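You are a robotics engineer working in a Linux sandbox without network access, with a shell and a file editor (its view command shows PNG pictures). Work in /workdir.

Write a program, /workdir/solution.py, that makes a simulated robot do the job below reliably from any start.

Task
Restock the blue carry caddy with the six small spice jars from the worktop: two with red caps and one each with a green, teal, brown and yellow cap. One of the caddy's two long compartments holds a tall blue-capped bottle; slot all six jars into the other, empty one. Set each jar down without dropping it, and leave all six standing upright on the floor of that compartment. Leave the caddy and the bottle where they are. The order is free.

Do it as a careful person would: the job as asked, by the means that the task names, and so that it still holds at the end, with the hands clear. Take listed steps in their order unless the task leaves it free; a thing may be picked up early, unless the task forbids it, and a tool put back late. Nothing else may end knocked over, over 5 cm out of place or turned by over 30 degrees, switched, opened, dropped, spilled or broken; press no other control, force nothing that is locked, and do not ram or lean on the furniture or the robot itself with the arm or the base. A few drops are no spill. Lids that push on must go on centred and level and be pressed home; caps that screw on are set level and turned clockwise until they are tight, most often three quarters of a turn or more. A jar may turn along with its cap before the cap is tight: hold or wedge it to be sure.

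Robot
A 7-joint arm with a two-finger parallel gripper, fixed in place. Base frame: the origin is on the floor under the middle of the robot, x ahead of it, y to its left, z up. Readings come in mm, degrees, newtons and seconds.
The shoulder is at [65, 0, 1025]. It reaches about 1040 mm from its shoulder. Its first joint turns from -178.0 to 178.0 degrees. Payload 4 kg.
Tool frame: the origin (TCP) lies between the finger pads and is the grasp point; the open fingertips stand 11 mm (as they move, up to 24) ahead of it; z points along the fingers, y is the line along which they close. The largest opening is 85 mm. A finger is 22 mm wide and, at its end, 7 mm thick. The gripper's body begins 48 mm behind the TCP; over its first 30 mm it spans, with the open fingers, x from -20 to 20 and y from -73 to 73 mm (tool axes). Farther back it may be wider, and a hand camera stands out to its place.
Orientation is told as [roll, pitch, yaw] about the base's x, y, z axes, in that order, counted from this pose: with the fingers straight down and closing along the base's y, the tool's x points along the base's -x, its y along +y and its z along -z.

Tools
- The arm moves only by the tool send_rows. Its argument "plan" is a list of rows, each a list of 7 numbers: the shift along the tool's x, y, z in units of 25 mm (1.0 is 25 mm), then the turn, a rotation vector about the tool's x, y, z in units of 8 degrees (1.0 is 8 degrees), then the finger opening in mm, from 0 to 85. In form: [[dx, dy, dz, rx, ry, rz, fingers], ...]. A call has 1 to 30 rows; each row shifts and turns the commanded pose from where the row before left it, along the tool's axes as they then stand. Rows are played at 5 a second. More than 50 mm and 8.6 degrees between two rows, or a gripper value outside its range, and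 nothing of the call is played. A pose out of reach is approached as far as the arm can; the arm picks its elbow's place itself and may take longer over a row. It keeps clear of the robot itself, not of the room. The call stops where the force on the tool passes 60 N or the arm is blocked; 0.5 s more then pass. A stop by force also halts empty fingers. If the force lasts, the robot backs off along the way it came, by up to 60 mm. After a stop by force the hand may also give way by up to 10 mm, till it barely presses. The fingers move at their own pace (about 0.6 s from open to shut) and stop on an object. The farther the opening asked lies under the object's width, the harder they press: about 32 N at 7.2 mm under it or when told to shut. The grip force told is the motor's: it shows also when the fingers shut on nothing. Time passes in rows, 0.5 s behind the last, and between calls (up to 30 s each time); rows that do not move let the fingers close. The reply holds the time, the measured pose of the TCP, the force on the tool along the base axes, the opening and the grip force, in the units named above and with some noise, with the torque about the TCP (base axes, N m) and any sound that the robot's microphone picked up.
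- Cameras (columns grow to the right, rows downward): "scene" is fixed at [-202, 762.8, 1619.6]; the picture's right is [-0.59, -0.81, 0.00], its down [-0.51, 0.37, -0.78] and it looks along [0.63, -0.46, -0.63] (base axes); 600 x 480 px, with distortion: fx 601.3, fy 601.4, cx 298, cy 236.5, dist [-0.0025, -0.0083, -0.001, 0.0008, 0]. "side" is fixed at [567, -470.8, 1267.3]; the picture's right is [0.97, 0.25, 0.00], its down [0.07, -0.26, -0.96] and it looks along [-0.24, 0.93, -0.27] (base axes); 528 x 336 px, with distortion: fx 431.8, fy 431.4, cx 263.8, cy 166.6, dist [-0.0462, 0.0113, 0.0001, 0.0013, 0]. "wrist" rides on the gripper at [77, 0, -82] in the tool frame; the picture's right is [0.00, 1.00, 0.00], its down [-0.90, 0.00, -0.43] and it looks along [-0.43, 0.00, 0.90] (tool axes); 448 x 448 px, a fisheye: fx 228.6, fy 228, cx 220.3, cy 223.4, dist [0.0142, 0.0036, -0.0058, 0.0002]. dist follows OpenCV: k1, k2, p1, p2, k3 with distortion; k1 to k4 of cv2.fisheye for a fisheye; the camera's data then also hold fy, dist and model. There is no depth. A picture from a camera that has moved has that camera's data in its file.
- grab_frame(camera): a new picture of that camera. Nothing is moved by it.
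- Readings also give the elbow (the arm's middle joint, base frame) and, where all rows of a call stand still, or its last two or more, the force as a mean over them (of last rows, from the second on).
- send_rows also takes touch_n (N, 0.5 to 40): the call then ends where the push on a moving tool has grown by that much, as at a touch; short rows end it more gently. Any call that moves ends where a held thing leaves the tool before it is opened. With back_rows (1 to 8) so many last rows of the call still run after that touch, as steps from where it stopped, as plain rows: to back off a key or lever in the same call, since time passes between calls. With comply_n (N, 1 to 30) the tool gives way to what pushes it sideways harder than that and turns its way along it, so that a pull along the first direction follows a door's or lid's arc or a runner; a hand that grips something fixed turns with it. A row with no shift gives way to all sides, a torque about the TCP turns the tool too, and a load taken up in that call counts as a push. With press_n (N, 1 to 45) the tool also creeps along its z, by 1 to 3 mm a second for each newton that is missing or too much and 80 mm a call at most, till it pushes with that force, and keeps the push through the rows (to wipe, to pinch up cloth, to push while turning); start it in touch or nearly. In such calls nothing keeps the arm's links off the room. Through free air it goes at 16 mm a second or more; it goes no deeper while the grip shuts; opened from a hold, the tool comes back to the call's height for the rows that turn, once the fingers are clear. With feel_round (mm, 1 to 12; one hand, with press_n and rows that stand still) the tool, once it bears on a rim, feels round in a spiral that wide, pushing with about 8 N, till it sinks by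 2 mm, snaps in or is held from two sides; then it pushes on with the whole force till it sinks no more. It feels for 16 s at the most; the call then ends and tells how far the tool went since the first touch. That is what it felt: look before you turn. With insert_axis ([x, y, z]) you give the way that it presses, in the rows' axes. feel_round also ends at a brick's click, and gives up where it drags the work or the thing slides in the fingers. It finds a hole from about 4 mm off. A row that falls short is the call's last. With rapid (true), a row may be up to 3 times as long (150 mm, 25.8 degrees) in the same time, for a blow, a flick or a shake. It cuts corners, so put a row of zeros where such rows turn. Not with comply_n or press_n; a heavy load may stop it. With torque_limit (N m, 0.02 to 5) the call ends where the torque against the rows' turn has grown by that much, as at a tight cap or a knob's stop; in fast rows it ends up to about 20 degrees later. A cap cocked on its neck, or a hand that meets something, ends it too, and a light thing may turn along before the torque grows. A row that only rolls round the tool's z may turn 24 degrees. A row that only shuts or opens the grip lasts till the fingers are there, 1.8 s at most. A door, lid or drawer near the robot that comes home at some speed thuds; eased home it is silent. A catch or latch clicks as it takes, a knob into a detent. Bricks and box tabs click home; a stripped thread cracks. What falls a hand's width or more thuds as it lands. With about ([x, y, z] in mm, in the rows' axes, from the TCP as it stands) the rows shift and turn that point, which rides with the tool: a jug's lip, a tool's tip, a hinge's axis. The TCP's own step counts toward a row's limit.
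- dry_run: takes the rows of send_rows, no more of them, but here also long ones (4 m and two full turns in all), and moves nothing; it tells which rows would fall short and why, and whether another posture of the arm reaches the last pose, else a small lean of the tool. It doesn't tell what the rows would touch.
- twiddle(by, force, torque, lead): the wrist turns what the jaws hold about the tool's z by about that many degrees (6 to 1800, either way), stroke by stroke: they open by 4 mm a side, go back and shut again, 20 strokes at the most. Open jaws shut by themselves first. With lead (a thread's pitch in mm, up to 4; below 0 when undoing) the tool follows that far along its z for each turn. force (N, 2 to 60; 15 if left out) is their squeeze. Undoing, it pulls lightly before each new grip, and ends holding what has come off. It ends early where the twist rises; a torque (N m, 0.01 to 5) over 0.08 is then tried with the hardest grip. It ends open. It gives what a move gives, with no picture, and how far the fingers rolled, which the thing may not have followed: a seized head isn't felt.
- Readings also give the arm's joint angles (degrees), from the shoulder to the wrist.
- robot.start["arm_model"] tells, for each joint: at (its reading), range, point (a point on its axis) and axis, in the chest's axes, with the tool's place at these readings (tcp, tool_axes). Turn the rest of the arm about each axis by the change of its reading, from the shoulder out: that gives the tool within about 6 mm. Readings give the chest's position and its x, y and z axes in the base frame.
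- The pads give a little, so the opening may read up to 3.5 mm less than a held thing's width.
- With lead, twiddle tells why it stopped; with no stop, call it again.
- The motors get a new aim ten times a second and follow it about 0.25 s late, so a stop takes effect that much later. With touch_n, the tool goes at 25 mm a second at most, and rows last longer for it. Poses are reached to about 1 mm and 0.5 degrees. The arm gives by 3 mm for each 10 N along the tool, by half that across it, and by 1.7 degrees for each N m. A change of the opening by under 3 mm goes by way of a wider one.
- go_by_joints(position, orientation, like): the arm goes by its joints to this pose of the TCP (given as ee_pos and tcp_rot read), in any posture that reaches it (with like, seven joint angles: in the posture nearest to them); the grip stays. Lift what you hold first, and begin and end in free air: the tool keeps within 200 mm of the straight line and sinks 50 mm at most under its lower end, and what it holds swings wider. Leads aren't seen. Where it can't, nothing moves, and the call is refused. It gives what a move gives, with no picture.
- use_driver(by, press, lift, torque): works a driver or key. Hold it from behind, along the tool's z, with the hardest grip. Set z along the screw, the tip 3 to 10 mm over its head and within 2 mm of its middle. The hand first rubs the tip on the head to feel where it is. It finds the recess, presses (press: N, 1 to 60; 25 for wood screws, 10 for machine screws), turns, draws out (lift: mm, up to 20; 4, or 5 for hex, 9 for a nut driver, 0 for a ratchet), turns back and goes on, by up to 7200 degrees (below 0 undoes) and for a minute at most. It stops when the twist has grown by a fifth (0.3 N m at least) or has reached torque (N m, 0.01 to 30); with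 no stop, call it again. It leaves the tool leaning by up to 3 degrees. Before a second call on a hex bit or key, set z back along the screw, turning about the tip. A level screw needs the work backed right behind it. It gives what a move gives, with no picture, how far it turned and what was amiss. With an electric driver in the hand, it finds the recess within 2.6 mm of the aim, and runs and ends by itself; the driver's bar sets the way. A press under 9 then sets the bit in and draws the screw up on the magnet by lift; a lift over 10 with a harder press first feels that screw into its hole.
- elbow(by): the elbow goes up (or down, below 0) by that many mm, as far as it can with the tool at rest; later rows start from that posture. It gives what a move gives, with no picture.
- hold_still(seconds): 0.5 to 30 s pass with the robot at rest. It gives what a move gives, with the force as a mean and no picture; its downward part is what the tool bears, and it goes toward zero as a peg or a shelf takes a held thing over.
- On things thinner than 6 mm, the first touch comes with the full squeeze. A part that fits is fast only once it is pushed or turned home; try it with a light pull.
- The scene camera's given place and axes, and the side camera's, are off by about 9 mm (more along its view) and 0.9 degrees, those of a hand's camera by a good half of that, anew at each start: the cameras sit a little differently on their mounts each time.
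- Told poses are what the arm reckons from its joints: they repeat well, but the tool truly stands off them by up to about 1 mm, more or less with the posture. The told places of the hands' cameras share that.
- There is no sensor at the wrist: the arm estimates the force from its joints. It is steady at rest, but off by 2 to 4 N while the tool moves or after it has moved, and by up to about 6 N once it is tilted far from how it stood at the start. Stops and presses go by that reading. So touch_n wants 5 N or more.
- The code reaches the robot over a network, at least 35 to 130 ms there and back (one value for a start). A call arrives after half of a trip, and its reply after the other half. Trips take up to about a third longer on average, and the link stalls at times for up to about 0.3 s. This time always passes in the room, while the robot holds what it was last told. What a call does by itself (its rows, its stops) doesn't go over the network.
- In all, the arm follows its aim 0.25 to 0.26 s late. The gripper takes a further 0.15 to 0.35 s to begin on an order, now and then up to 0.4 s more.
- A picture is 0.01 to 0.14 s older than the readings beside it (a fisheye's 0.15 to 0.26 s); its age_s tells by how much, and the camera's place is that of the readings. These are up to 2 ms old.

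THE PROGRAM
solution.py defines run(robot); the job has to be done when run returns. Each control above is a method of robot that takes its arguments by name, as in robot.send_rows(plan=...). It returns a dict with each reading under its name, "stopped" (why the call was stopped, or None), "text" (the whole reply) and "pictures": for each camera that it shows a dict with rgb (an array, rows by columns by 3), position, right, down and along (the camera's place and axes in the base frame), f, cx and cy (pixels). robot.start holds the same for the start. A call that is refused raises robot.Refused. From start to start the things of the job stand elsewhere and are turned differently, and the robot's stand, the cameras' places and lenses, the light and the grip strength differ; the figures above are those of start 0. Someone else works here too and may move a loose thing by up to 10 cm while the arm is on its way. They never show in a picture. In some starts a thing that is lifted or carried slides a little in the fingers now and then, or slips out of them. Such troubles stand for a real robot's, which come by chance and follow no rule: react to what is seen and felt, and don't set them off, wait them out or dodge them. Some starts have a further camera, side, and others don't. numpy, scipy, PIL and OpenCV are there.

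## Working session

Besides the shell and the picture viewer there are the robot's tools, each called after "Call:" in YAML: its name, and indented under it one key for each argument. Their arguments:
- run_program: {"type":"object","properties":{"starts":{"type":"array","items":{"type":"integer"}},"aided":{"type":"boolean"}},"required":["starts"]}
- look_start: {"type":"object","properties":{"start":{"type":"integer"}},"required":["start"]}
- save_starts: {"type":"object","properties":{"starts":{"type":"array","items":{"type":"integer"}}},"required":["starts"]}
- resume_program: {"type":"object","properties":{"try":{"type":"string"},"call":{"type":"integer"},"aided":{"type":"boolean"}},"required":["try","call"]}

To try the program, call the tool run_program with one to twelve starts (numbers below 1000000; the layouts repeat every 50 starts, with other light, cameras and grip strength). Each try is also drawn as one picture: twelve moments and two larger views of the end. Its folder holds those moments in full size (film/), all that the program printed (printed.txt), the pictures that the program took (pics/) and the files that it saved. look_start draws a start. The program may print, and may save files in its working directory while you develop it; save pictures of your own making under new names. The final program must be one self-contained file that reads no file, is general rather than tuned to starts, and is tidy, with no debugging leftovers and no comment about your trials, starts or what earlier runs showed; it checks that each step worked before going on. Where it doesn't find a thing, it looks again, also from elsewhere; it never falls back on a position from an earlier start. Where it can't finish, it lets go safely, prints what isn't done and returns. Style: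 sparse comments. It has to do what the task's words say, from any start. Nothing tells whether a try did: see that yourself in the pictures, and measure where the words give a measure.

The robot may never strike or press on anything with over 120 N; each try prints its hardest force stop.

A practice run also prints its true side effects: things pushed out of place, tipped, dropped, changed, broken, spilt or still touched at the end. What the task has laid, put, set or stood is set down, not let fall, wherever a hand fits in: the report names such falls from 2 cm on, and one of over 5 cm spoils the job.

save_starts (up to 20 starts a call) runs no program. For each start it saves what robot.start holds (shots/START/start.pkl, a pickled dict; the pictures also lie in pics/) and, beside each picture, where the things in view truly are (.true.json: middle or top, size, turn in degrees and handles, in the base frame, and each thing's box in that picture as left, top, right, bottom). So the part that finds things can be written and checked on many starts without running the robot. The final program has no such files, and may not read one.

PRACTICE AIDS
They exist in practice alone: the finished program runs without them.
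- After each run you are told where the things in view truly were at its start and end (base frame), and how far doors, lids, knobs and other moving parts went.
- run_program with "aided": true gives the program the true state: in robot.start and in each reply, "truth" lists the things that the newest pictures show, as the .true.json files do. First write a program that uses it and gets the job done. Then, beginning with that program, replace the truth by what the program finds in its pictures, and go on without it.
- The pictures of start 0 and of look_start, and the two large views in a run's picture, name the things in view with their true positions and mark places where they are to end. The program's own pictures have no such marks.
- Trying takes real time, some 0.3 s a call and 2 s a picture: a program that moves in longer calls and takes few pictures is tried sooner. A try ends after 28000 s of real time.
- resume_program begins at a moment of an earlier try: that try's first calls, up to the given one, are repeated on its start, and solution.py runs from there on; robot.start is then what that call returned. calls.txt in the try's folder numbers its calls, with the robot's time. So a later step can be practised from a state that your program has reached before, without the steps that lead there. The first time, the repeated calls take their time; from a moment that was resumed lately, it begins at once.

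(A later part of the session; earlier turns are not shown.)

View /workdir/v/m0.png

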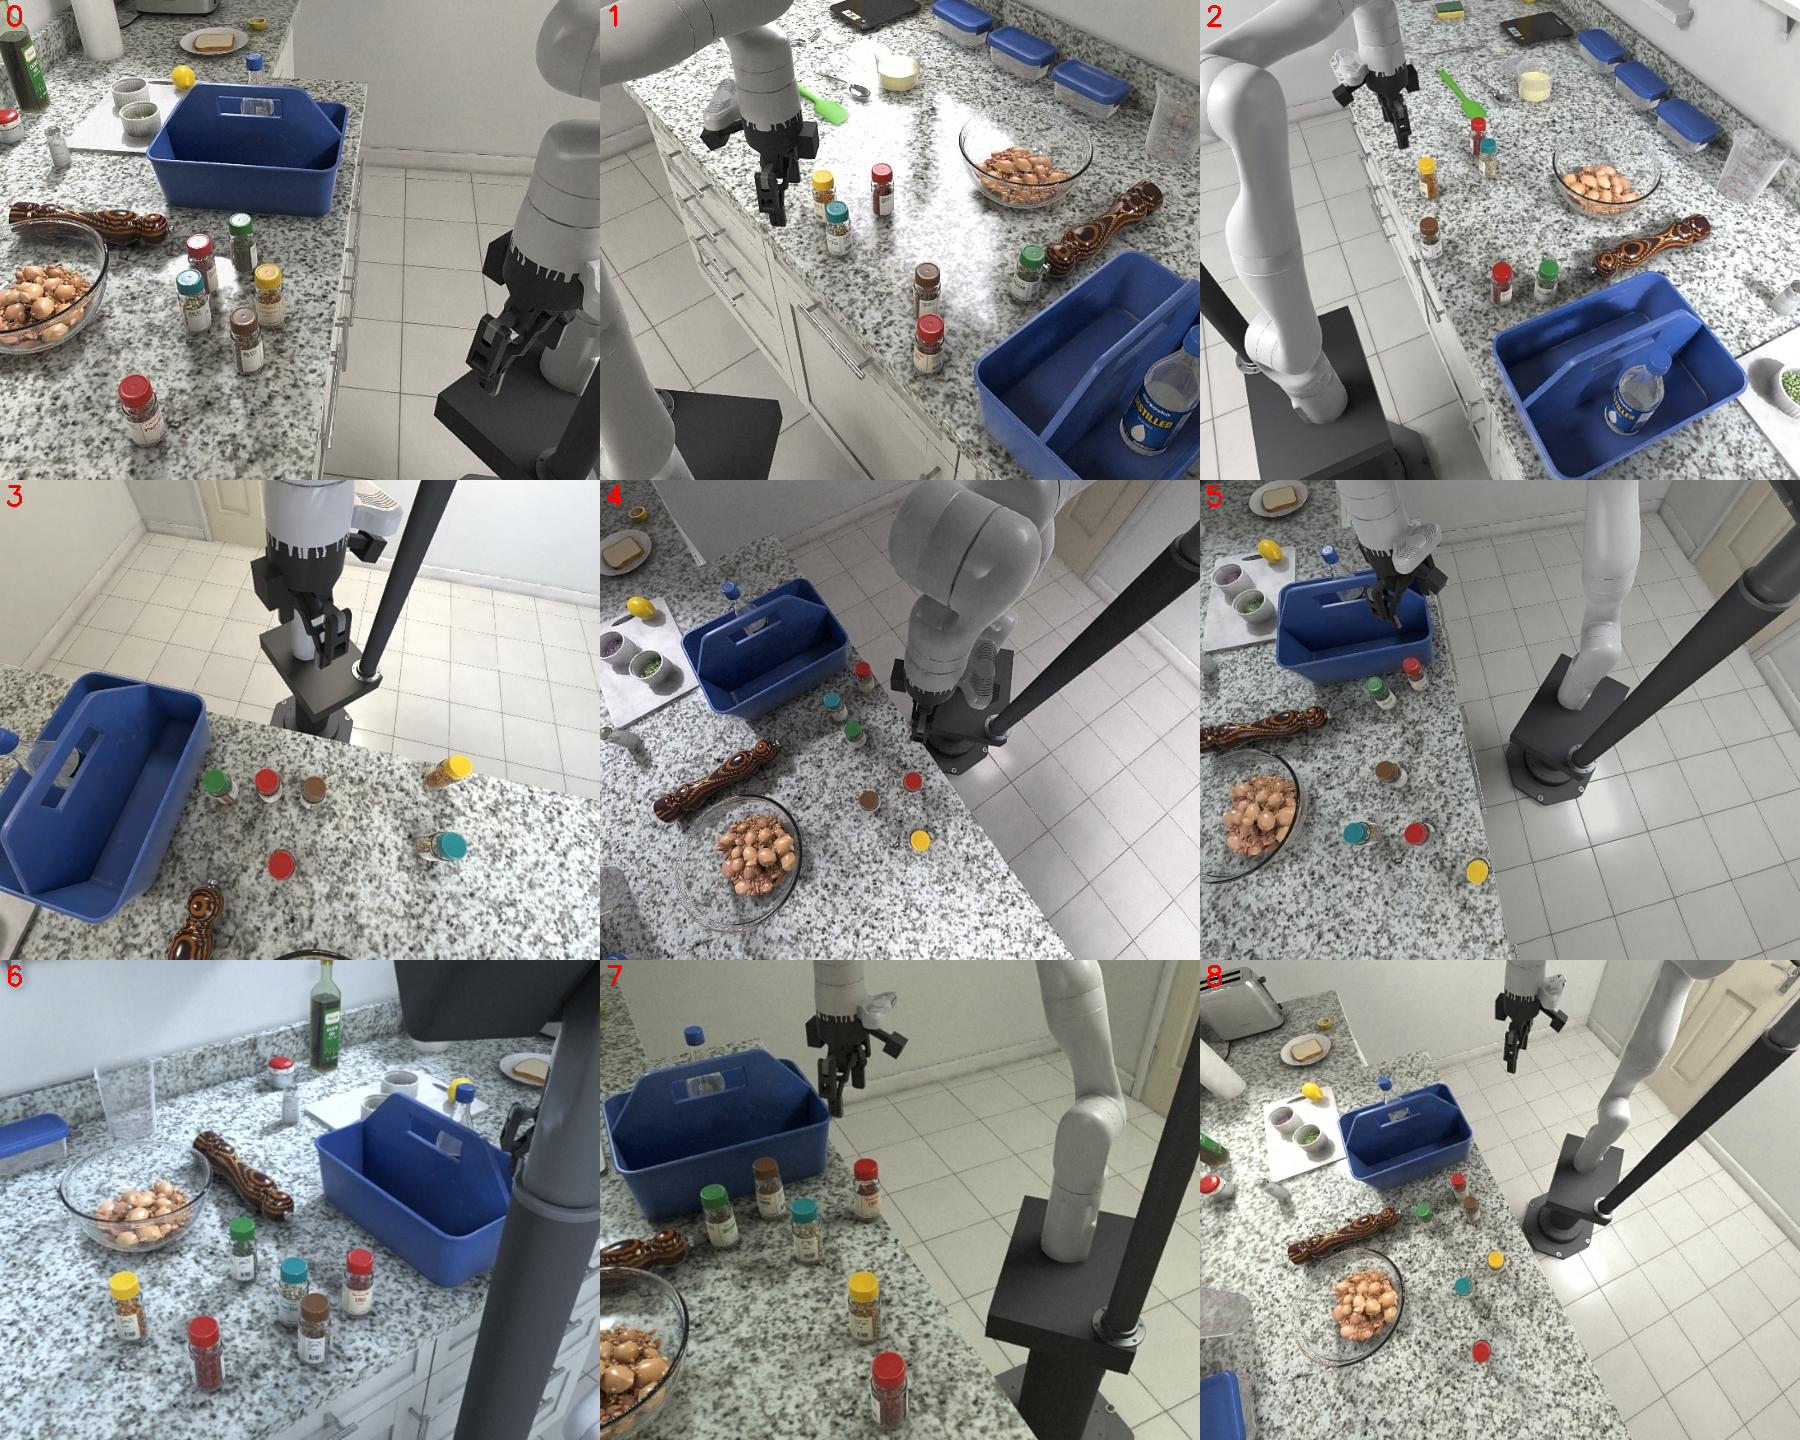

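View /workdir/v/m9.png

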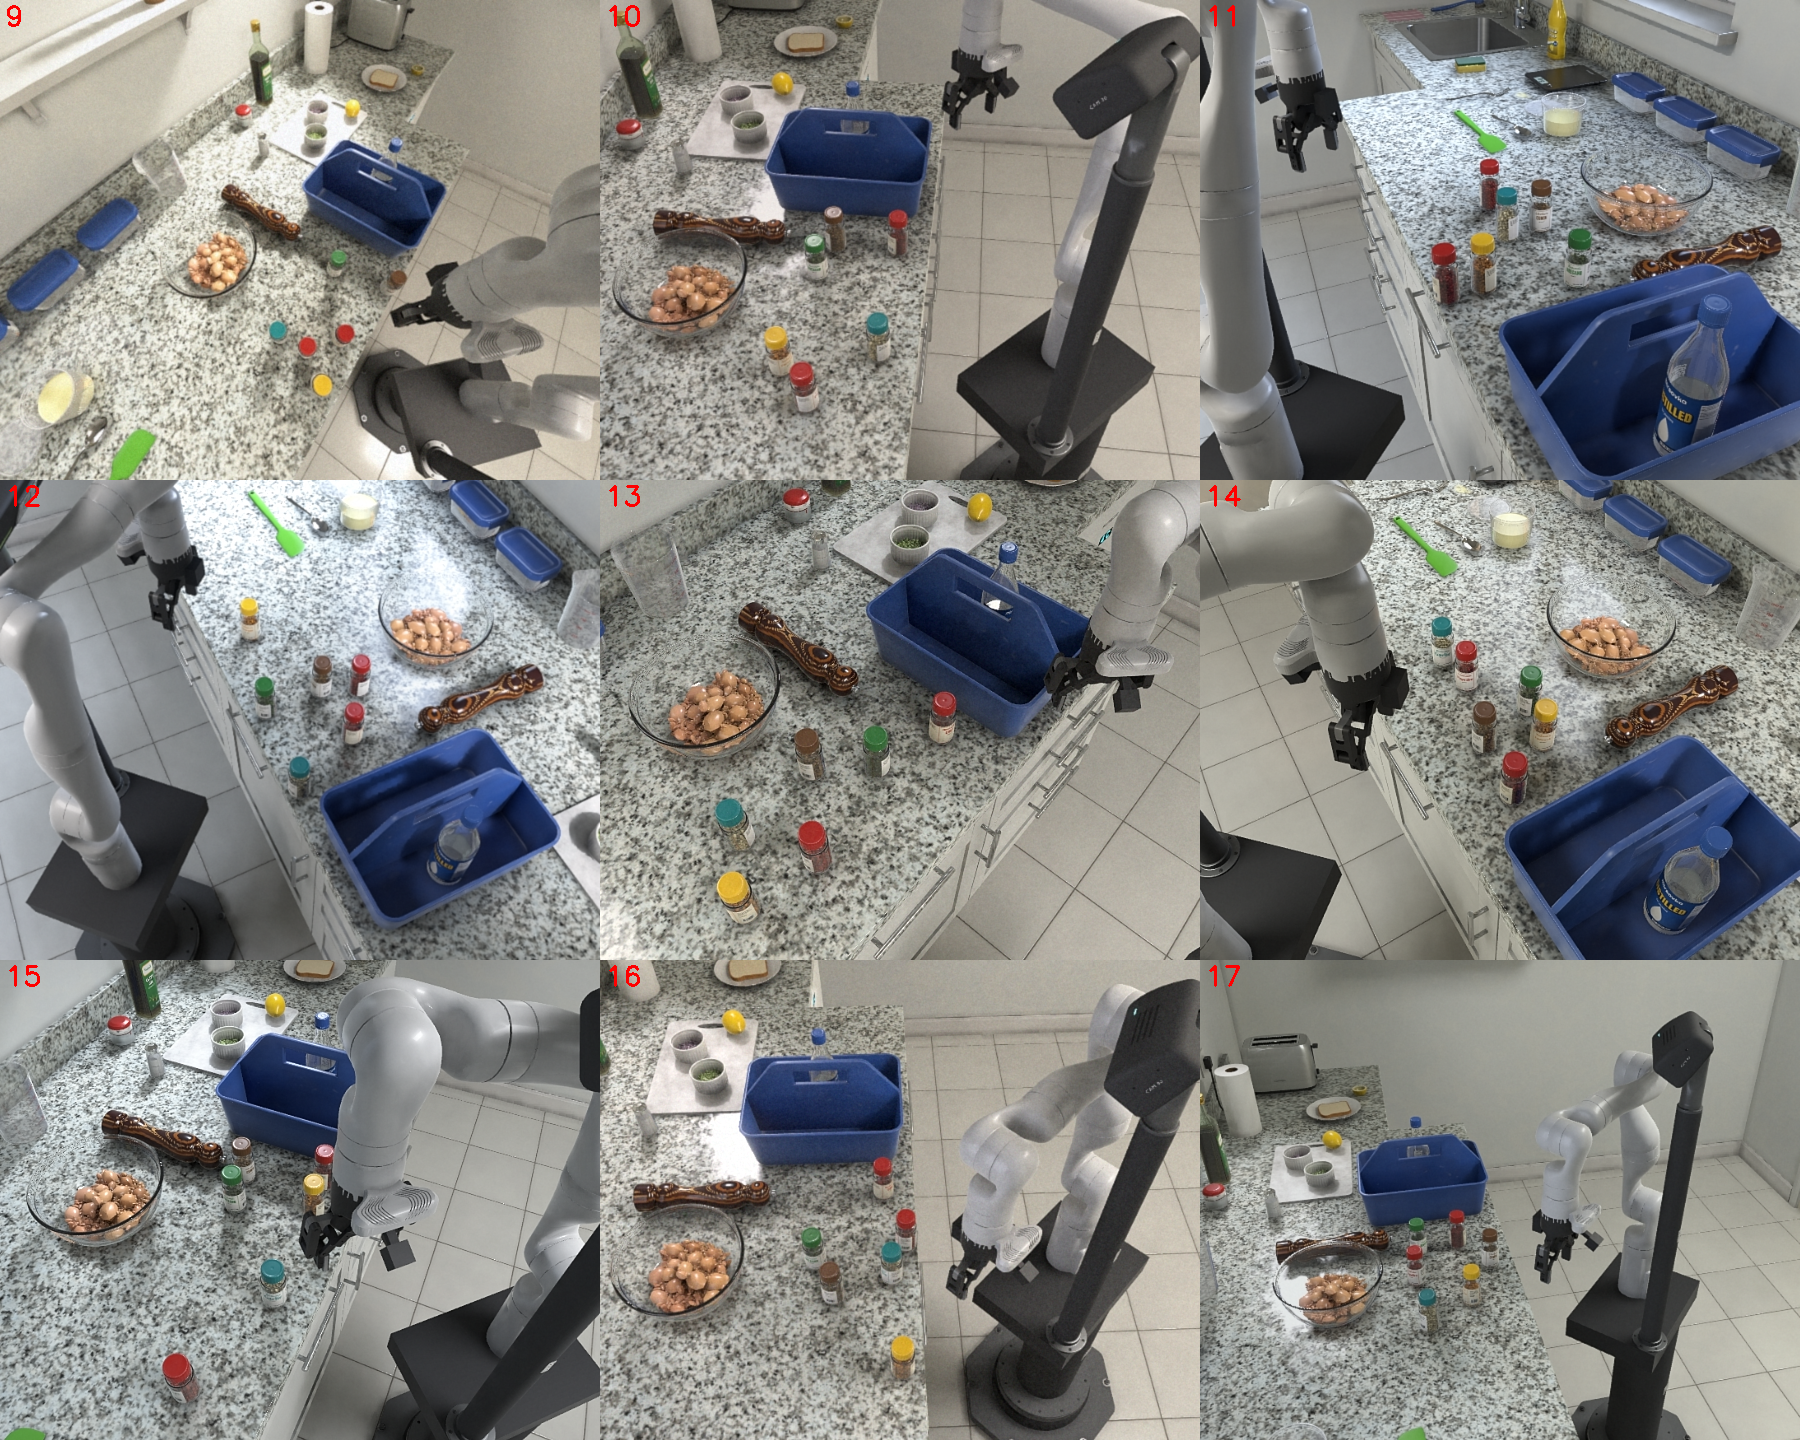

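```bash
cd /workdir; cat > t1.py <<'E'
import pickle,cv2,numpy as np,json,sys
names={}
for s in range(40):
    d=pickle.load(open(f'shots/{s}/start.pkl','rb'))
    p=d['pictures']
    print(s,d['ee_pos'],d['tcp_rot'],d['chest position'][2],[(v['rgb'].shape[0],v['f']) for k,v in p.items()],p['scene']['position'])
    al={}
    for c in p:
        t=json.load(open(f'shots/{s}/pics/000_{c}.true.json'))
        for x in t['things']:
            names.setdefault(x['name'],x)
            if x['name']!='lid':
                al[(x['name'][:5],*map(int,x.get('centre',x.get('top',[0]))))]=x
    print('     ',[k[1:] if k[0]=='spice' else k for k in al])
for n in names.values(): print(n)
E
python3 t1.py
```

```text
0 [-24.4, 375.5, 1146.8] [0.1, -0.1, 0.0] 1024.7 [(480, 601.3), (448, 228.6), (336, 431.8)] [-202.   762.8 1619.6]
      [(470, 475, 960), (476, 394, 960), (407, 525, 960), (295, 502, 960), (347, 428, 960), (279, 670, 960)]
1 [204.9, 315.9, 1137.1] [0.1, 0.0, 0.0] 1024.9 [(480, 617.4), (448, 228.6), (336, 431.8)] [ 428.7 -314.3 1710.2]
      [(421, 208, 960), ('caddy', 644, 204, 914), (573, 361, 960), (249, 431, 960), (411, 306, 960), (211, 509, 960), (313, 540, 960), ('base ', 415, 486, 780)]
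2 [367.5, 276.4, 1166.2] [0.0, 0.0, 0.1] 1024.8 [(480, 483.4), (448, 228.6), (336, 431.8)] [ 219.5 -491.  1759.6]
      [(462, -16, 960), (547, -48, 960), (593, 333, 960), (375, 152, 960), (434, 327, 960), (605, 418, 960)]
3 [253.0, 278.0, 1179.5] [-0.1, 0.0, 0.1] 1024.9 [(480, 283.7), (448, 228.6), (336, 431.8)] [ 396.9  495.  1474.6]
      [(382, 379, 960), ('caddy', 574, 275, 914), (455, 337, 960), (188, 612, 960), (320, 431, 960), (89, 528, 960), (423, 500, 960), ('grind', 535, 465, 941), ('carry', 615, 234, 1015)]
4 [202.1, 317.2, 1173.2] [0.1, 0.1, 0.0] 1025.0 [(480, 288.6), (448, 228.6), (336, 431.8)] [ 220.8  496.  1633.9]
      [(362, 184, 960), (348, 339, 960), (413, 279, 960), (278, 483, 960), (155, 539, 960), (191, 425, 960), ('grind', 535, 394, 941), ('head ', 559, 418, 941)]
5 [401.1, 224.9, 1165.7] [0.0, 0.0, 0.0] 1024.8 [(480, 303.6), (448, 228.6), (336, 431.8)] [  52.6  495.9 1634.2]
      [(412, 273, 960), ('caddy', 574, 275, 914), (450, 359, 960), (280, 622, 960), (307, 498, 960), (47, 556, 960), (182, 563, 960), ('carry', 615, 233, 1015), ('vineg', 657, 192, 1030), ('grind', 535, 465, 941), ('head ', 559, 488, 941)]
6 [372.4, 56.5, 1152.5] [0.0, -0.1, 0.0] 1024.6 [(480, 652.5), (448, 228.6), (336, 431.8)] [-385.3  271.5 1609.2]
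      [(329, 295, 960), ('caddy', 538, 240, 914), (372, 477, 960), (295, 384, 960), (228, 344, 960), (225, 607, 960), (162, 477, 960), ('vineg', 621, 157, 1030), ('carry', 580, 198, 1015), ('grind', 500, 429, 941)]
7 [431.3, 158.5, 1100.0] [0.0, 0.0, 0.2] 1024.5 [(480, 635.4), (448, 228.6), (336, 431.8)] [  63.8  940.5 1623.4]
      [(384, 212, 960), (577, 348, 960), (433, 333, 960), (537, 261, 960), (295, 443, 960), (221, 551, 960), ('carry', 686, 163, 1015), ('vineg', 727, 122, 1030), ('grind', 606, 394, 941), ('head ', 629, 418, 941)]
8 [362.3, 101.0, 1218.3] [0.0, 0.0, 0.2] 1024.9 [(480, 253.2), (448, 228.6), (336, 431.8)] [ 221.8  645.  1634.4]
      [(433, 371, 960), (483, 489, 960), (309, 628, 960), (373, 424, 960), (256, 544, 960), (220, 739, 960), ('vineg', 692, 228, 1030), ('carry', 650, 269, 1015)]
9 [268.8, 263.3, 1158.9] [-0.1, -0.1, 0.1] 1025.0 [(480, 257.8), (448, 228.6), (336, 373.8)] [ 225.8  499.  1634.7]
      [(278, 379, 960), (461, 349, 960), (312, 530, 960), (382, 215, 960), (187, 453, 960), (267, 470, 960), ('grind', 571, 430, 941), ('carry', 650, 198, 1015), ('head ', 594, 453, 941)]
10 [375.7, 19.6, 1204.6] [-0.2, 0.1, 0.1] 1024.6 [(480, 652.5), (448, 228.6), (336, 431.8)] [-369.7  809.4 1930.3]
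      [(404, 186, 960), ('caddy', 609, 169, 914), (452, 362, 960), (213, 385, 960), (498, 284, 960), (299, 544, 960), (208, 549, 960), ('carry', 650, 128, 1015), ('vineg', 692, 86, 1030)]
11 [-57.4, 371.8, 1100.4] [0.1, 0.0, 0.0] 1024.8 [(480, 585.5), (448, 228.6), (336, 431.8)] [ 586.1 -356.6 1549.1]
      [(218, 307, 960), (408, 427, 960), (244, 513, 960), (293, 565, 960), (264, 356, 960), (168, 608, 960)]
12 [107.0, 360.5, 1195.9] [0.0, 0.0, 0.0] 1024.8 [(480, 652.5), (448, 228.6), (336, 431.8)] [ 589.5 -356.2 2080.4]
      [(446, 374, 960), (256, 373, 960), (385, 221, 960), (349, 465, 960), (145, 565, 960), (424, 495, 960)]
13 [469.2, 83.3, 1100.4] [0.0, -0.1, 0.0] 1024.8 [(480, 607.2), (448, 228.6), (336, 431.8)] [ -64.4  407.1 1783.3]
      [(551, 282, 960), (488, 400, 960), (372, 620, 960), (491, 509, 960), (258, 605, 960), (327, 499, 960), ('carry', 721, 198, 1015), ('vineg', 763, 157, 1030), ('grind', 641, 430, 941), ('head ', 665, 453, 941)]
14 [292.2, 238.2, 1140.7] [-0.1, 0.2, -0.2] 1024.9 [(480, 556.7), (448, 228.6), (336, 431.8)] [ 531.1 -152.7 1728.8]
      [(467, 332, 960), (454, 523, 960), (263, 607, 960), (395, 421, 960), (494, 453, 960), (326, 555, 960), ('carry', 686, 233, 1015), ('grind', 606, 465, 941)]
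15 [115.0, 358.2, 1189.8] [-0.1, 0.0, 0.2] 1024.7 [(480, 526.5), (448, 228.6), (336, 431.8)] [-219.8  561.7 1764.1]
      [(451, 249, 960), (465, 437, 960), (235, 436, 960), (532, 396, 960), (386, 300, 960), (132, 622, 960)]
16 [67.0, 369.4, 1099.3] [-0.1, 0.0, 0.1] 1024.8 [(480, 652.5), (448, 228.6), (336, 431.8)] [-224.9  874.9 2057.4]
      [(412, 250, 960), (389, 474, 960), (251, 392, 960), (305, 503, 960), (102, 522, 960), (284, 316, 960)]
17 [95.6, 430.3, 1099.7] [0.1, -0.1, 0.0] 1024.7 [(480, 652.5), (448, 228.6), (336, 431.8)] [-398.9 1399.5 1973.8]
      [(467, 287, 960), (533, 372, 960), (337, 575, 960), (348, 308, 960), (305, 450, 960), (463, 466, 960)]
18 [336.9, 312.9, 1100.2] [0.0, -0.1, 0.0] 1024.7 [(480, 635.9), (448, 228.6), (336, 431.8)] [ 641.3 -377.2 1528.6]
      [(514, 312, 960), (409, 226, 960), (432, 302, 960), (340, 258, 960), (314, 578, 960), (165, 549, 960), ('grind', 571, 429, 941), ('head ', 594, 453, 941), ('carry', 651, 198, 1015), ('base ', 380, 521, 780)]
19 [358.3, 288.2, 1099.4] [-0.1, -0.1, 0.0] 1024.8 [(480, 652.5), (448, 228.6), (336, 431.8)] [-420.   488.2 1532.6]
      [(290, 330, 960), (488, 414, 960), (207, 511, 960), (347, 470, 960), (212, 625, 960), (381, 400, 960), ('grind', 571, 430, 941), ('head ', 594, 453, 941), ('carry', 650, 198, 1015), ('vineg', 692, 157, 1030)]
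20 [455.3, 67.3, 1100.5] [0.1, -0.1, 0.0] 1024.9 [(480, 276.8), (448, 228.6), (336, 431.8)] [ 225.1  498.3 1474.4]
      [(460, 418, 960), (486, 329, 960), (563, 354, 960), (346, 369, 960), (271, 645, 960), (217, 448, 960), ('carry', 650, 198, 1015), ('vineg', 692, 157, 1030), ('grind', 571, 430, 941), ('head ', 594, 453, 941)]
21 [452.8, 59.6, 1100.4] [0.0, -0.1, 0.1] 1024.8 [(480, 652.5), (448, 228.6), (336, 431.8)] [-205.6  752.1 2079.3]
      [(419, 237, 960), (294, 303, 960), (336, 441, 960), (469, 429, 960), (219, 581, 960), (367, 539, 960), ('carry', 686, 163, 1015), ('vineg', 727, 122, 1030), ('grind', 606, 394, 941), ('head ', 629, 418, 941)]
22 [419.1, 60.7, 1125.9] [0.0, 0.0, 0.0] 1025.0 [(480, 652.5), (448, 228.6), (336, 431.8)] [-259.4  304.9 1577.1]
      [(503, 292, 960), ('caddy', 644, 204, 914), (405, 492, 960), (333, 521, 960), (397, 337, 960), (255, 422, 960), (300, 369, 960), ('carry', 686, 163, 1015), ('vineg', 727, 122, 1030), ('grind', 606, 394, 941)]
23 [368.5, 76.8, 1165.6] [-0.1, 0.0, 0.0] 1025.0 [(480, 613.1), (448, 228.6), (336, 418.7)] [-258.6  367.1 1731.3]
      [(343, 313, 960), ('caddy', 538, 240, 914), (394, 417, 960), (125, 450, 960), (319, 513, 960), (244, 394, 960), (196, 333, 960), ('vineg', 621, 157, 1030), ('carry', 580, 198, 1015), ('grind', 500, 429, 941)]
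24 [372.6, 55.5, 1188.7] [0.0, -0.1, 0.0] 1024.6 [(480, 251.4), (448, 228.6), (336, 431.8)] [ 223.5  495.1 1634.8]
      [(503, 381, 960), (415, 260, 960), (385, 370, 960), (532, 323, 960), (282, 417, 960), (224, 586, 960), ('carry', 686, 234, 1015), ('vineg', 727, 192, 1030)]
25 [389.3, 183.4, 1140.0] [0.2, -0.1, 0.1] 1024.9 [(480, 628.7), (448, 228.6), (336, 431.8)] [-440.9  361.3 1574.5]
      [(431, 427, 960), ('caddy', 574, 204, 914), (429, 316, 960), (220, 310, 960), (339, 367, 960), (72, 472, 960), (311, 451, 960), ('carry', 615, 163, 1015), ('vineg', 657, 122, 1030), ('grind', 535, 394, 941), ('head ', 559, 418, 941)]
26 [357.7, 117.9, 1186.6] [0.1, -0.1, 0.0] 1024.8 [(480, 643.8), (448, 228.6), (336, 431.8)] [-267.3  567.  1533.5]
      [(430, 327, 960), ('caddy', 609, 240, 914), (290, 313, 960), (499, 371, 960), (220, 482, 960), (195, 414, 960), (347, 417, 960), ('carry', 650, 198, 1015), ('vineg', 692, 157, 1030)]
27 [252.8, 278.6, 1180.2] [0.0, 0.0, 0.1] 1024.9 [(480, 644.2), (448, 228.6), (336, 431.8)] [ 173.2 1070.2 1579.7]
      [(281, 244, 960), (288, 433, 960), (397, 465, 960), (141, 429, 960), (317, 325, 960), (143, 627, 960), ('grind', 535, 394, 941), ('head ', 559, 418, 941), ('carry', 615, 163, 1015)]
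28 [396.0, 233.6, 1100.0] [0.0, 0.0, 0.0] 1024.8 [(480, 290.1), (448, 228.6), (336, 369.1)] [ 224.8  500.  1474.1]
      [(348, 202, 960), (397, 334, 960), (176, 581, 960), (337, 429, 960), (221, 441, 960), (441, 387, 960), ('carry', 615, 163, 1015), ('grind', 535, 394, 941), ('head ', 559, 417, 941), ('vineg', 657, 121, 1030)]
29 [172.9, 334.4, 1142.7] [0.0, 0.0, 0.0] 1024.8 [(480, 616.2), (448, 228.6), (336, 431.8)] [ 386.9 -263.3 1783.9]
      [(415, 233, 960), ('caddy', 609, 169, 914), (531, 248, 960), (442, 373, 960), (301, 248, 960), (373, 416, 960), (259, 516, 960), ('base ', 380, 450, 780), ('grind', 571, 359, 941)]
30 [368.1, 77.6, 1194.8] [0.0, 0.0, 0.0] 1024.6 [(480, 262.2), (448, 228.6), (336, 431.8)] [ 225.1  496.7 1634.7]
      [(423, 301, 960), ('caddy', 609, 169, 914), (374, 470, 960), (363, 163, 960), (239, 291, 960), (418, 406, 960), (309, 425, 960), ('carry', 650, 128, 1015), ('vineg', 692, 86, 1030), ('grind', 571, 359, 941)]
31 [220.2, 304.5, 1150.7] [0.1, 0.1, 0.2] 1024.9 [(480, 252.9), (448, 228.6), (336, 431.8)] [ 397.8  494.8 1634.5]
      [(485, 484, 960), ('caddy', 680, 240, 914), (570, 338, 960), (305, 625, 960), (428, 323, 960), (231, 598, 960), (430, 533, 960)]
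32 [226.3, 300.5, 1146.8] [0.0, 0.0, 0.0] 1024.8 [(480, 613.3), (448, 228.6), (336, 431.8)] [-408.9  420.7 1549. ]
      [(438, 264, 960), (346, 390, 960), (465, 406, 960), (353, 296, 960), (136, 491, 960), (251, 670, 960), ('grind', 606, 394, 941)]
33 [395.3, 234.0, 1131.8] [0.0, 0.0, 0.0] 1024.8 [(480, 652.5), (448, 228.6), (336, 431.8)] [-419.1  380.5 1605.7]
      [(397, 393, 960), (481, 427, 960), (365, 521, 960), (197, 429, 960), (432, 284, 960), (150, 624, 960), ('grind', 606, 394, 941), ('carry', 686, 163, 1015), ('head ', 629, 418, 941), ('vineg', 727, 122, 1030)]
34 [355.2, 243.7, 1169.0] [-0.1, -0.1, 0.1] 1024.8 [(480, 292.8), (448, 228.6), (336, 431.8)] [ 223.4  495.5 1474.5]
      [(334, 217, 960), (504, 302, 960), (191, 467, 960), (409, 255, 960), (302, 535, 960), (134, 396, 960), ('grind', 535, 394, 941), ('carry', 615, 163, 1015), ('head ', 559, 418, 941)]
35 [268.2, 263.4, 1123.8] [0.0, 0.0, 0.1] 1024.7 [(480, 637.5), (448, 228.6), (336, 431.8)] [ 777.7 -226.1 1618. ]
      [(360, 179, 960), (295, 388, 960), (190, 400, 960), (248, 308, 960), (164, 528, 960), (367, 287, 960), ('grind', 535, 394, 941), ('head ', 559, 418, 941), ('carry', 615, 163, 1015)]
36 [360.7, 108.1, 1127.8] [0.0, 0.0, 0.0] 1024.7 [(480, 647.0), (448, 228.6), (336, 431.8)] [ -80.9  577.6 1733.8]
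      [(298, 320, 960), ('caddy', 609, 240, 914), (399, 393, 960), (219, 393, 960), (447, 448, 960), (356, 247, 960), (336, 558, 960), ('carry', 650, 198, 1015), ('vineg', 692, 157, 1030), ('grind', 571, 430, 941)]
37 [358.6, 113.4, 1183.1] [0.0, 0.0, 0.0] 1024.7 [(480, 601.9), (448, 228.6), (336, 431.8)] [  71.3  665.3 1759.1]
      [(394, 303, 960), ('caddy', 680, 240, 914), (535, 258, 960), (499, 454, 960), (396, 403, 960), (292, 487, 960), (504, 357, 960), ('carry', 721, 198, 1015), ('vineg', 763, 157, 1030)]
38 [162.7, 339.3, 1133.9] [0.0, 0.0, 0.1] 1024.9 [(480, 576.4), (448, 228.6), (336, 431.8)] [-146.2  826.  1606.8]
      [(459, 339, 960), (307, 398, 960), (260, 539, 960), (578, 371, 960), (162, 568, 960), (398, 459, 960)]
39 [298.4, 349.9, 1099.8] [0.1, 0.1, 0.1] 1024.9 [(480, 640.1), (448, 228.6), (336, 431.8)] [ 393.8 -370.4 1574.8]
      [(509, 251, 960), ('caddy', 680, 240, 914), (610, 370, 960), (321, 447, 960), (455, 377, 960), (187, 575, 960), (349, 607, 960), ('grind', 641, 430, 941), ('base ', 450, 521, 780), ('head ', 665, 453, 941)]
{'name': 'spice jar', 'centre': [470.0, 475.0, 960.0], 'size': [43.0, 43.0, 100.0], 'yaw': 30.0, 'tilt': 0, 'foot_top_z': [910.0, 1010.0], 'box': [187, 251, 219, 297]}
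{'name': 'lid', 'centre': [295.0, 502.0, 1004.0], 'size': [39.0, 39.0, 18.0], 'yaw': -13.0, 'tilt': 0, 'foot_top_z': [995.0, 1013.0], 'box': [230, 306, 259, 335]}
{'name': 'caddy', 'top': [644.0, 204.0, 914.0], 'size': [316.0, 99.0], 'yaw': 45.0}
{'name': 'base unit drawer', 'centre': [415.0, 486.0, 780.0], 'handles': [[242.0, 313.0, 798.0]], 'moves': 'slides', 'axis': [-0.71, -0.71, 0.0], 'now': 0.0, 'shut_open': [0.0, 475.0], 'box': [163, 240, 361, 468]}
{'name': 'grind nut of the pepper mill', 'centre': [535.0, 465.0, 941.0], 'handles': [[534.0, 464.0, 941.0]], 'moves': 'turns', 'axis': [0.71, 0.71, 0.0], 'pivot': [537.0, 467.0, 941.0], 'now': 135.0, 'shut_open': [0.0, 270.0], 'box': [208, 397, 219, 409]}
{'name': 'carry caddy', 'centre': [615.0, 234.0, 1015.0], 'size': [360.0, 260.0, 210.0], 'yaw': 45.0, 'tilt': 0, 'foot_top_z': [910.0, 1120.0], 'handles': [[615.0, 234.0, 1108.0]], 'box': [-18, 191, 212, 446]}
{'name': 'head of the pepper mill', 'centre': [559.0, 418.0, 941.0], 'handles': [[558.0, 417.0, 941.0]], 'moves': 'turns', 'axis': [0.71, 0.71, 0.0], 'pivot': [558.0, 417.0, 941.0], 'now': -0.0, 'shut_open': [0.0, 360.0], 'box': [151, 259, 178, 283]}
{'name': 'vinegar bottle', 'centre': [657.0, 192.0, 1030.0], 'size': [66.0, 66.0, 233.0], 'yaw': -45.0, 'tilt': 0, 'foot_top_z': [914.0, 1147.0], 'box': [126, 76, 166, 122]}
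```

```bash
cd /workdir; cat > cam.py <<'E'
import numpy as np, cv2, pickle
def load(s): return pickle.load(open(f'/workdir/shots/{s}/start.pkl','rb'))
def proj(p,X):
    X=np.asarray(X,float)
    R=np.array([p['right'],p['down'],p['along']])
    c=(X-np.asarray(p['position']))@R.T
    k=p['dist']
    if p['model']=='fisheye':
        r=np.hypot(c[...,0],c[...,1])+1e-9
        t=np.arctan2(r,c[...,2]);t2=t*t
        d=t*(1+t2*(k[0]+t2*(k[1]+t2*(k[2]+t2*k[3]))))/r
        x,y=c[...,0]*d,c[...,1]*d
    else:
        a,b=c[...,0]/c[...,2],c[...,1]/c[...,2];r2=a*a+b*b
        d=1+r2*(k[0]+r2*(k[1]+r2*k[4]))
        x=a*d+2*k[2]*a*b+k[3]*(r2+2*a*a);y=b*d+k[2]*(r2+2*b*b)+2*k[3]*a*b
    return np.stack([p['f']*x+p['cx'],p['fy']*y+p['cy']],-1)
E
cat > t2.py <<'E'
from cam import *
ims=[]
for s in range(12):
    d=load(s);p=d['pictures']['side']
    ims.append(p['rgb'][:,:,::-1])
cv2.imwrite('v/a.png',np.vstack([np.hstack(ims[i:i+3]) for i in (0,3,6,9)]))
E
python3 t2.py
```

```text
(no output)
```

View /workdir/v/a.png

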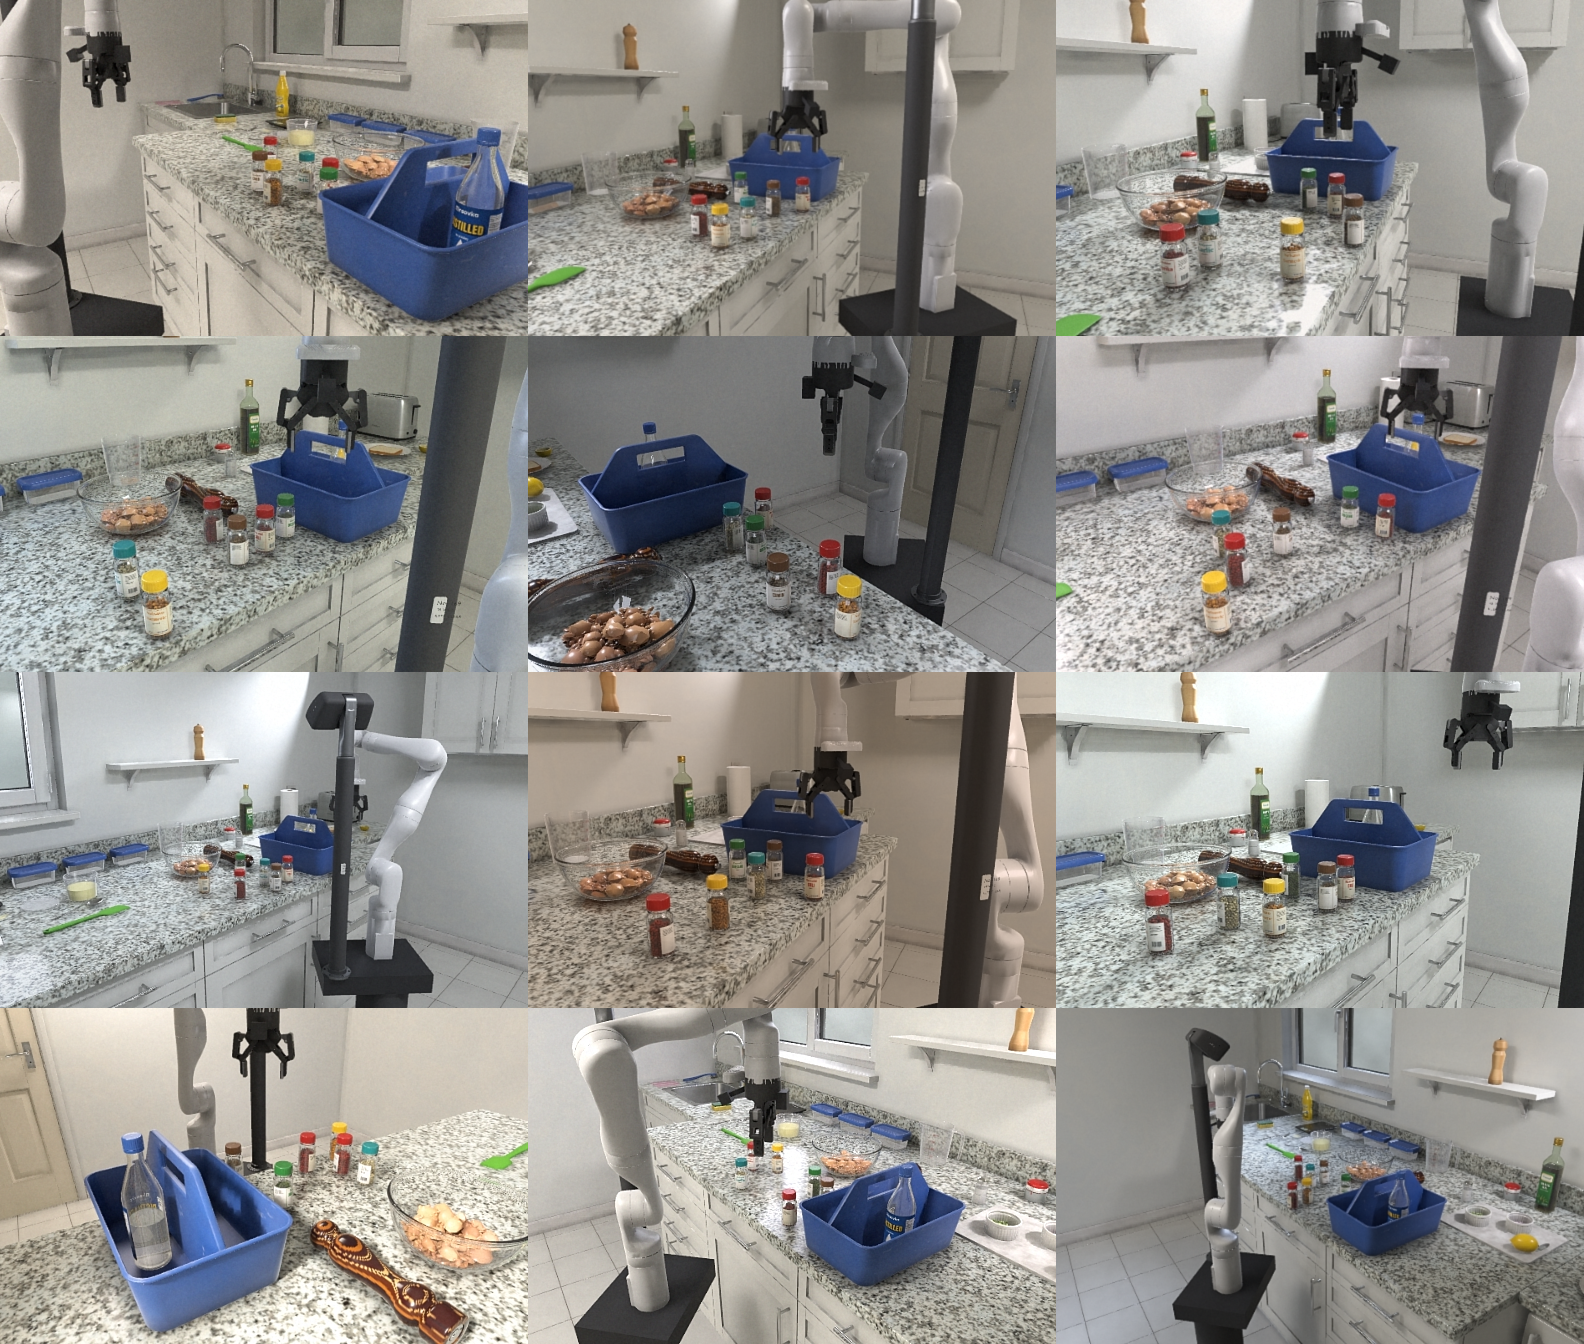

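```bash
cd /workdir; cat > t3.py <<'E'
from cam import *
# rectify the hand onto the tool's x-z plane from views that look along y
L=[]
for s in range(40):
    d=load(s)
    for c in ('side','scene'):
        p=d['pictures'][c]; t=np.array(d['ee_pos'])+[0,0,90]
        v=t-p['position'];dist=np.linalg.norm(v);v/=dist
        uv=proj(p,t);h,w=p['rgb'].shape[:2]
        if 40<uv[0]<w-40 and 40<uv[1]<h-40: L.append((abs(v[1]),s,c,p['f']/dist,abs(v[0])))
def tile(s,c,ax):
    d=load(s);p=d['pictures'][c];t=np.array(d['ee_pos'])
    a,b=np.meshgrid(np.arange(-130,130,.5),np.arange(260,-40,-.5))
    X=t+np.stack([-a,0*a,b] if ax==0 else [0*a,a,b],-1)
    uv=proj(p,X).astype(np.float32)
    im=cv2.remap(p['rgb'][:,:,::-1],uv[...,0],uv[...,1],cv2.INTER_CUBIC)
    im=(255*(im/255.)**.6).astype(np.uint8).copy()
    for x in range(-120,121,20):
        for z in range(-20,260,20):
            cv2.circle(im,(2*(x+130),2*(260-z)),2 if x%100==0 or z%100==0 else 1,(0,0,255),-1)
    cv2.putText(im,f'{s}{c}',(5,20),0,.6,(0,0,255),2)
    return im
A=sorted(L,reverse=True)[:3];B=sorted(L,key=lambda x:-x[4])[:3];print(A,B)
cv2.imwrite('v/a.png',np.vstack([np.hstack([tile(x[1],x[2],0) for x in A]),np.hstack([tile(x[1],x[2],1) for x in B])]))
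E
python3 t3.py
```

```text
[(np.float64(0.9901327607389763), 33, 'side', np.float64(0.37582570858569797), np.float64(0.1309906649887622)), (np.float64(0.9893192905582386), 29, 'side', np.float64(0.45830712333767565), np.float64(0.1341593802452112)), (np.float64(0.9856582585744292), 4, 'side', np.float64(0.5365022514212008), np.float64(0.03652887029129992))] [(np.float64(0.08002782824348761), 15, 'side', np.float64(0.4255667024081029), np.float64(0.995814256862314)), (np.float64(0.07054310906023097), 3, 'side', np.float64(0.5949319236759323), np.float64(0.9914613531199651)), (np.float64(0.09566887687912884), 5, 'side', np.float64(0.46467740198434004), np.float64(0.9826237511623458))]
```

View /workdir/v/a.png

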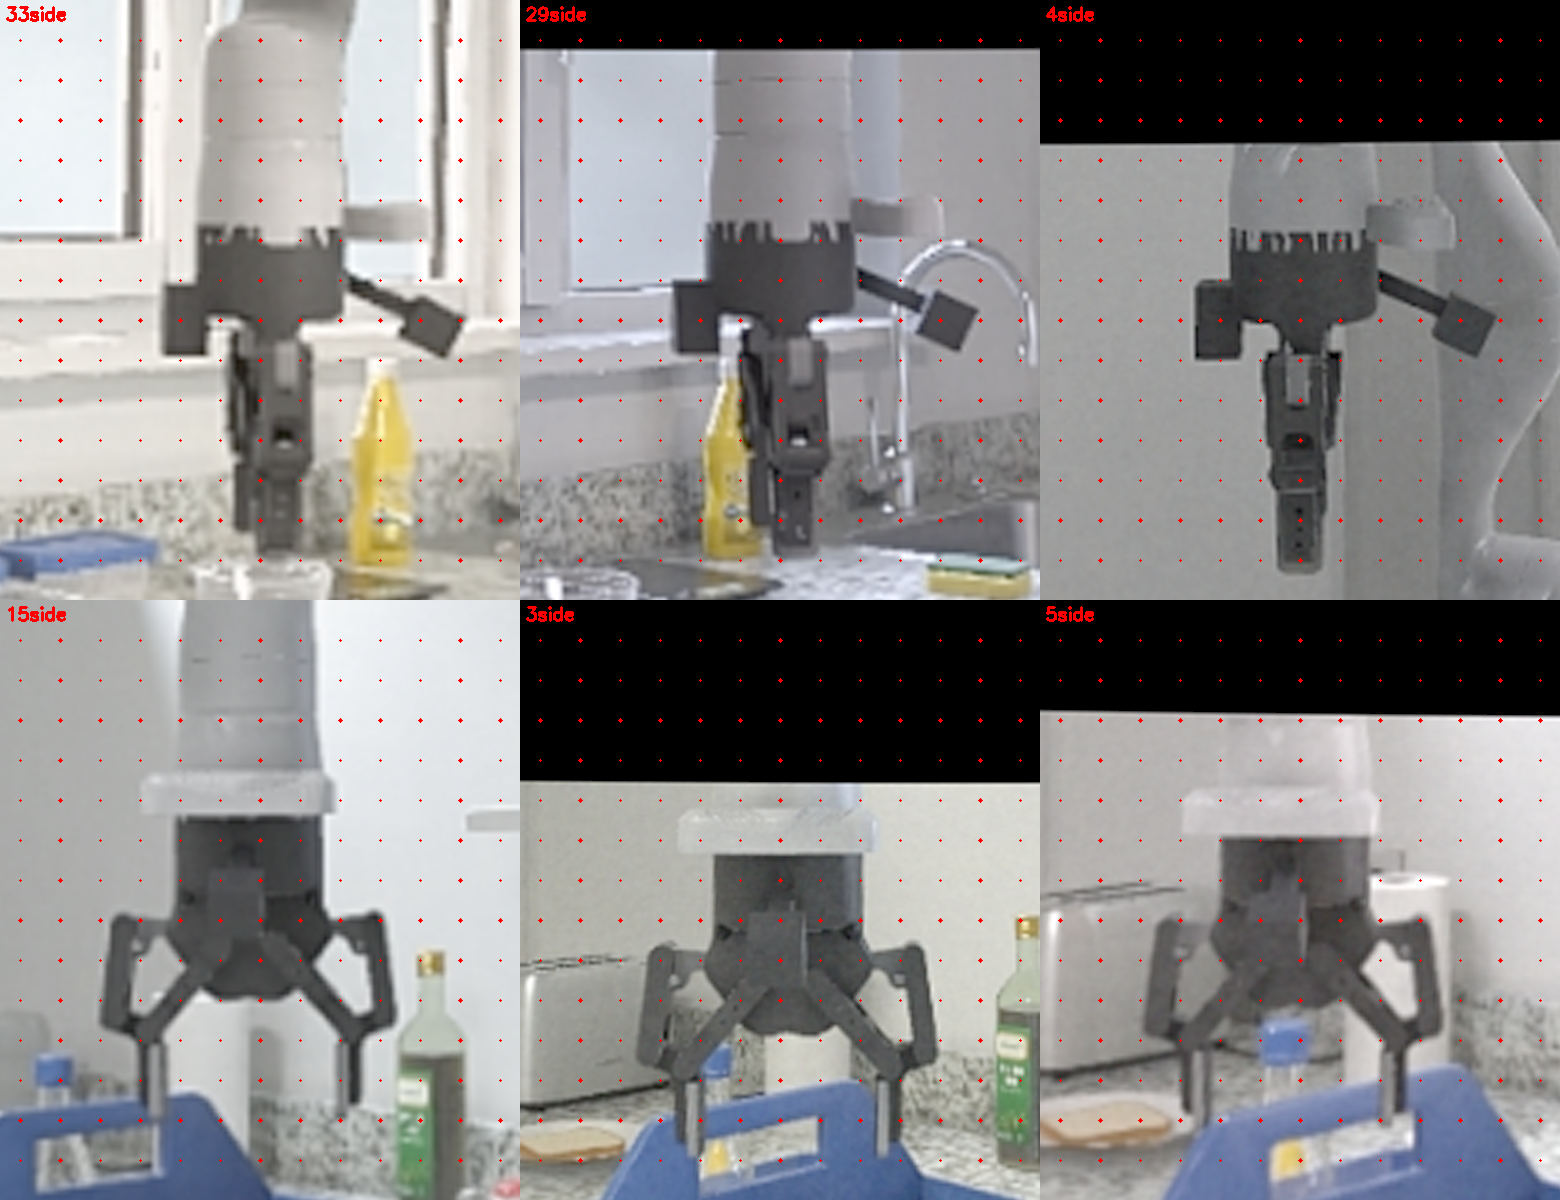

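```bash
cd /workdir; cat > solution.py <<'E'
import numpy as np, pickle, time
from scipy.spatial.transform import Rotation as Rot
R0=np.diag([-1.,1,-1])
def rot(rpy): return Rot.from_euler('xyz',rpy,degrees=True).as_matrix()@R0
def down(yaw,tilt=0): return rot([0,0,yaw])@Rot.from_euler('y',tilt,degrees=True).as_matrix()
class A:
    def __init__(s,robot): s.r=robot; s.s=robot.start; s.open=85; s.log=[]
    def pose(s): return np.array(s.s['ee_pos']),rot(s.s['tcp_rot'])
    def move(s,p,R,op=None,step=40,**kw):
        if op is not None: s.open=op
        p0,Ra=s.pose(); p=np.array(p,float)
        w=Rot.from_matrix(Ra.T@R).as_rotvec()
        n=int(max(1,np.ceil(np.linalg.norm(p-p0)/step),np.ceil(np.degrees(np.linalg.norm(w))/8)))
        rows=[]
        for i in range(n):
            Ri=Ra@Rot.from_rotvec(w*i/n).as_matrix()
            rows.append([*(Ri.T@(p-p0)/n/25),*(np.degrees(w)/n/8),s.open])
        rows=[[float(x) for x in r] for r in rows]
        for i in range(0,n,30):
            t=time.time()
            s.s=s.r.send_rows(plan=rows[i:i+30],**kw)
        print('move',np.round(p,1),'err',np.round(s.pose()[0]-p,1),s.s['tcp_rot'],s.s['stopped'],s.s['wrist_force'],s.s['opening'],s.s['grasp_force'],s.s['joint angles'],s.s['clock'],list(s.s['pictures']),round(time.time()-t,1))
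    def snap(s,tag,cams=('wrist',)):
        for c in cams:
            g=s.r.grab_frame(camera=c)
            s.log.append(dict(tag=tag,cam=c,pic=g['pictures'][c],pos=s.s['ee_pos'],rot=s.s['tcp_rot'],opening=s.s['opening'],truth=g.get('truth')))
def run(robot):
    a=A(robot)
    print(robot.start['truth'])
    p,R=a.pose()
    a.move([p[0],p[1],1300],R)
    print(a.s['text'])
    a.move([300,480,1300],down(-45)); a.snap('a')
    a.move([520,330,1300],down(-45)); a.snap('b')
    print(a.log[-1]['truth'])
    print(robot.grab_frame(camera='wrist')['text'])
    a.move([295,502,1080],down(-45)); a.snap('c')
    a.move([295,502,1030],down(-45),60); a.snap('d')
    a.move([295,502,1006],down(-45),60,touch_n=10); a.snap('e',('wrist','scene','side'))
    a.move([295,502,1006],down(-45),0); a.snap('f',('wrist','scene','side'))
    print(a.s['text'])
    print(robot.hold_still(seconds=1)['text'])
    a.move([295,502,1160],down(-45),0); a.snap('g',('wrist','scene','side'))
    print(robot.hold_still(seconds=1)['text'])
    a.move([295,502,1020],down(-45),0)
    a.move([295,502,995],down(-45),0,step=3,touch_n=6)
    print(a.s['text'])
    a.move(a.pose()[0],down(-45),50)
    a.move([295,502,1160],down(-45))
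    pickle.dump(a.log,open('log.pkl','wb'))
E
```

```text
(no output)
```

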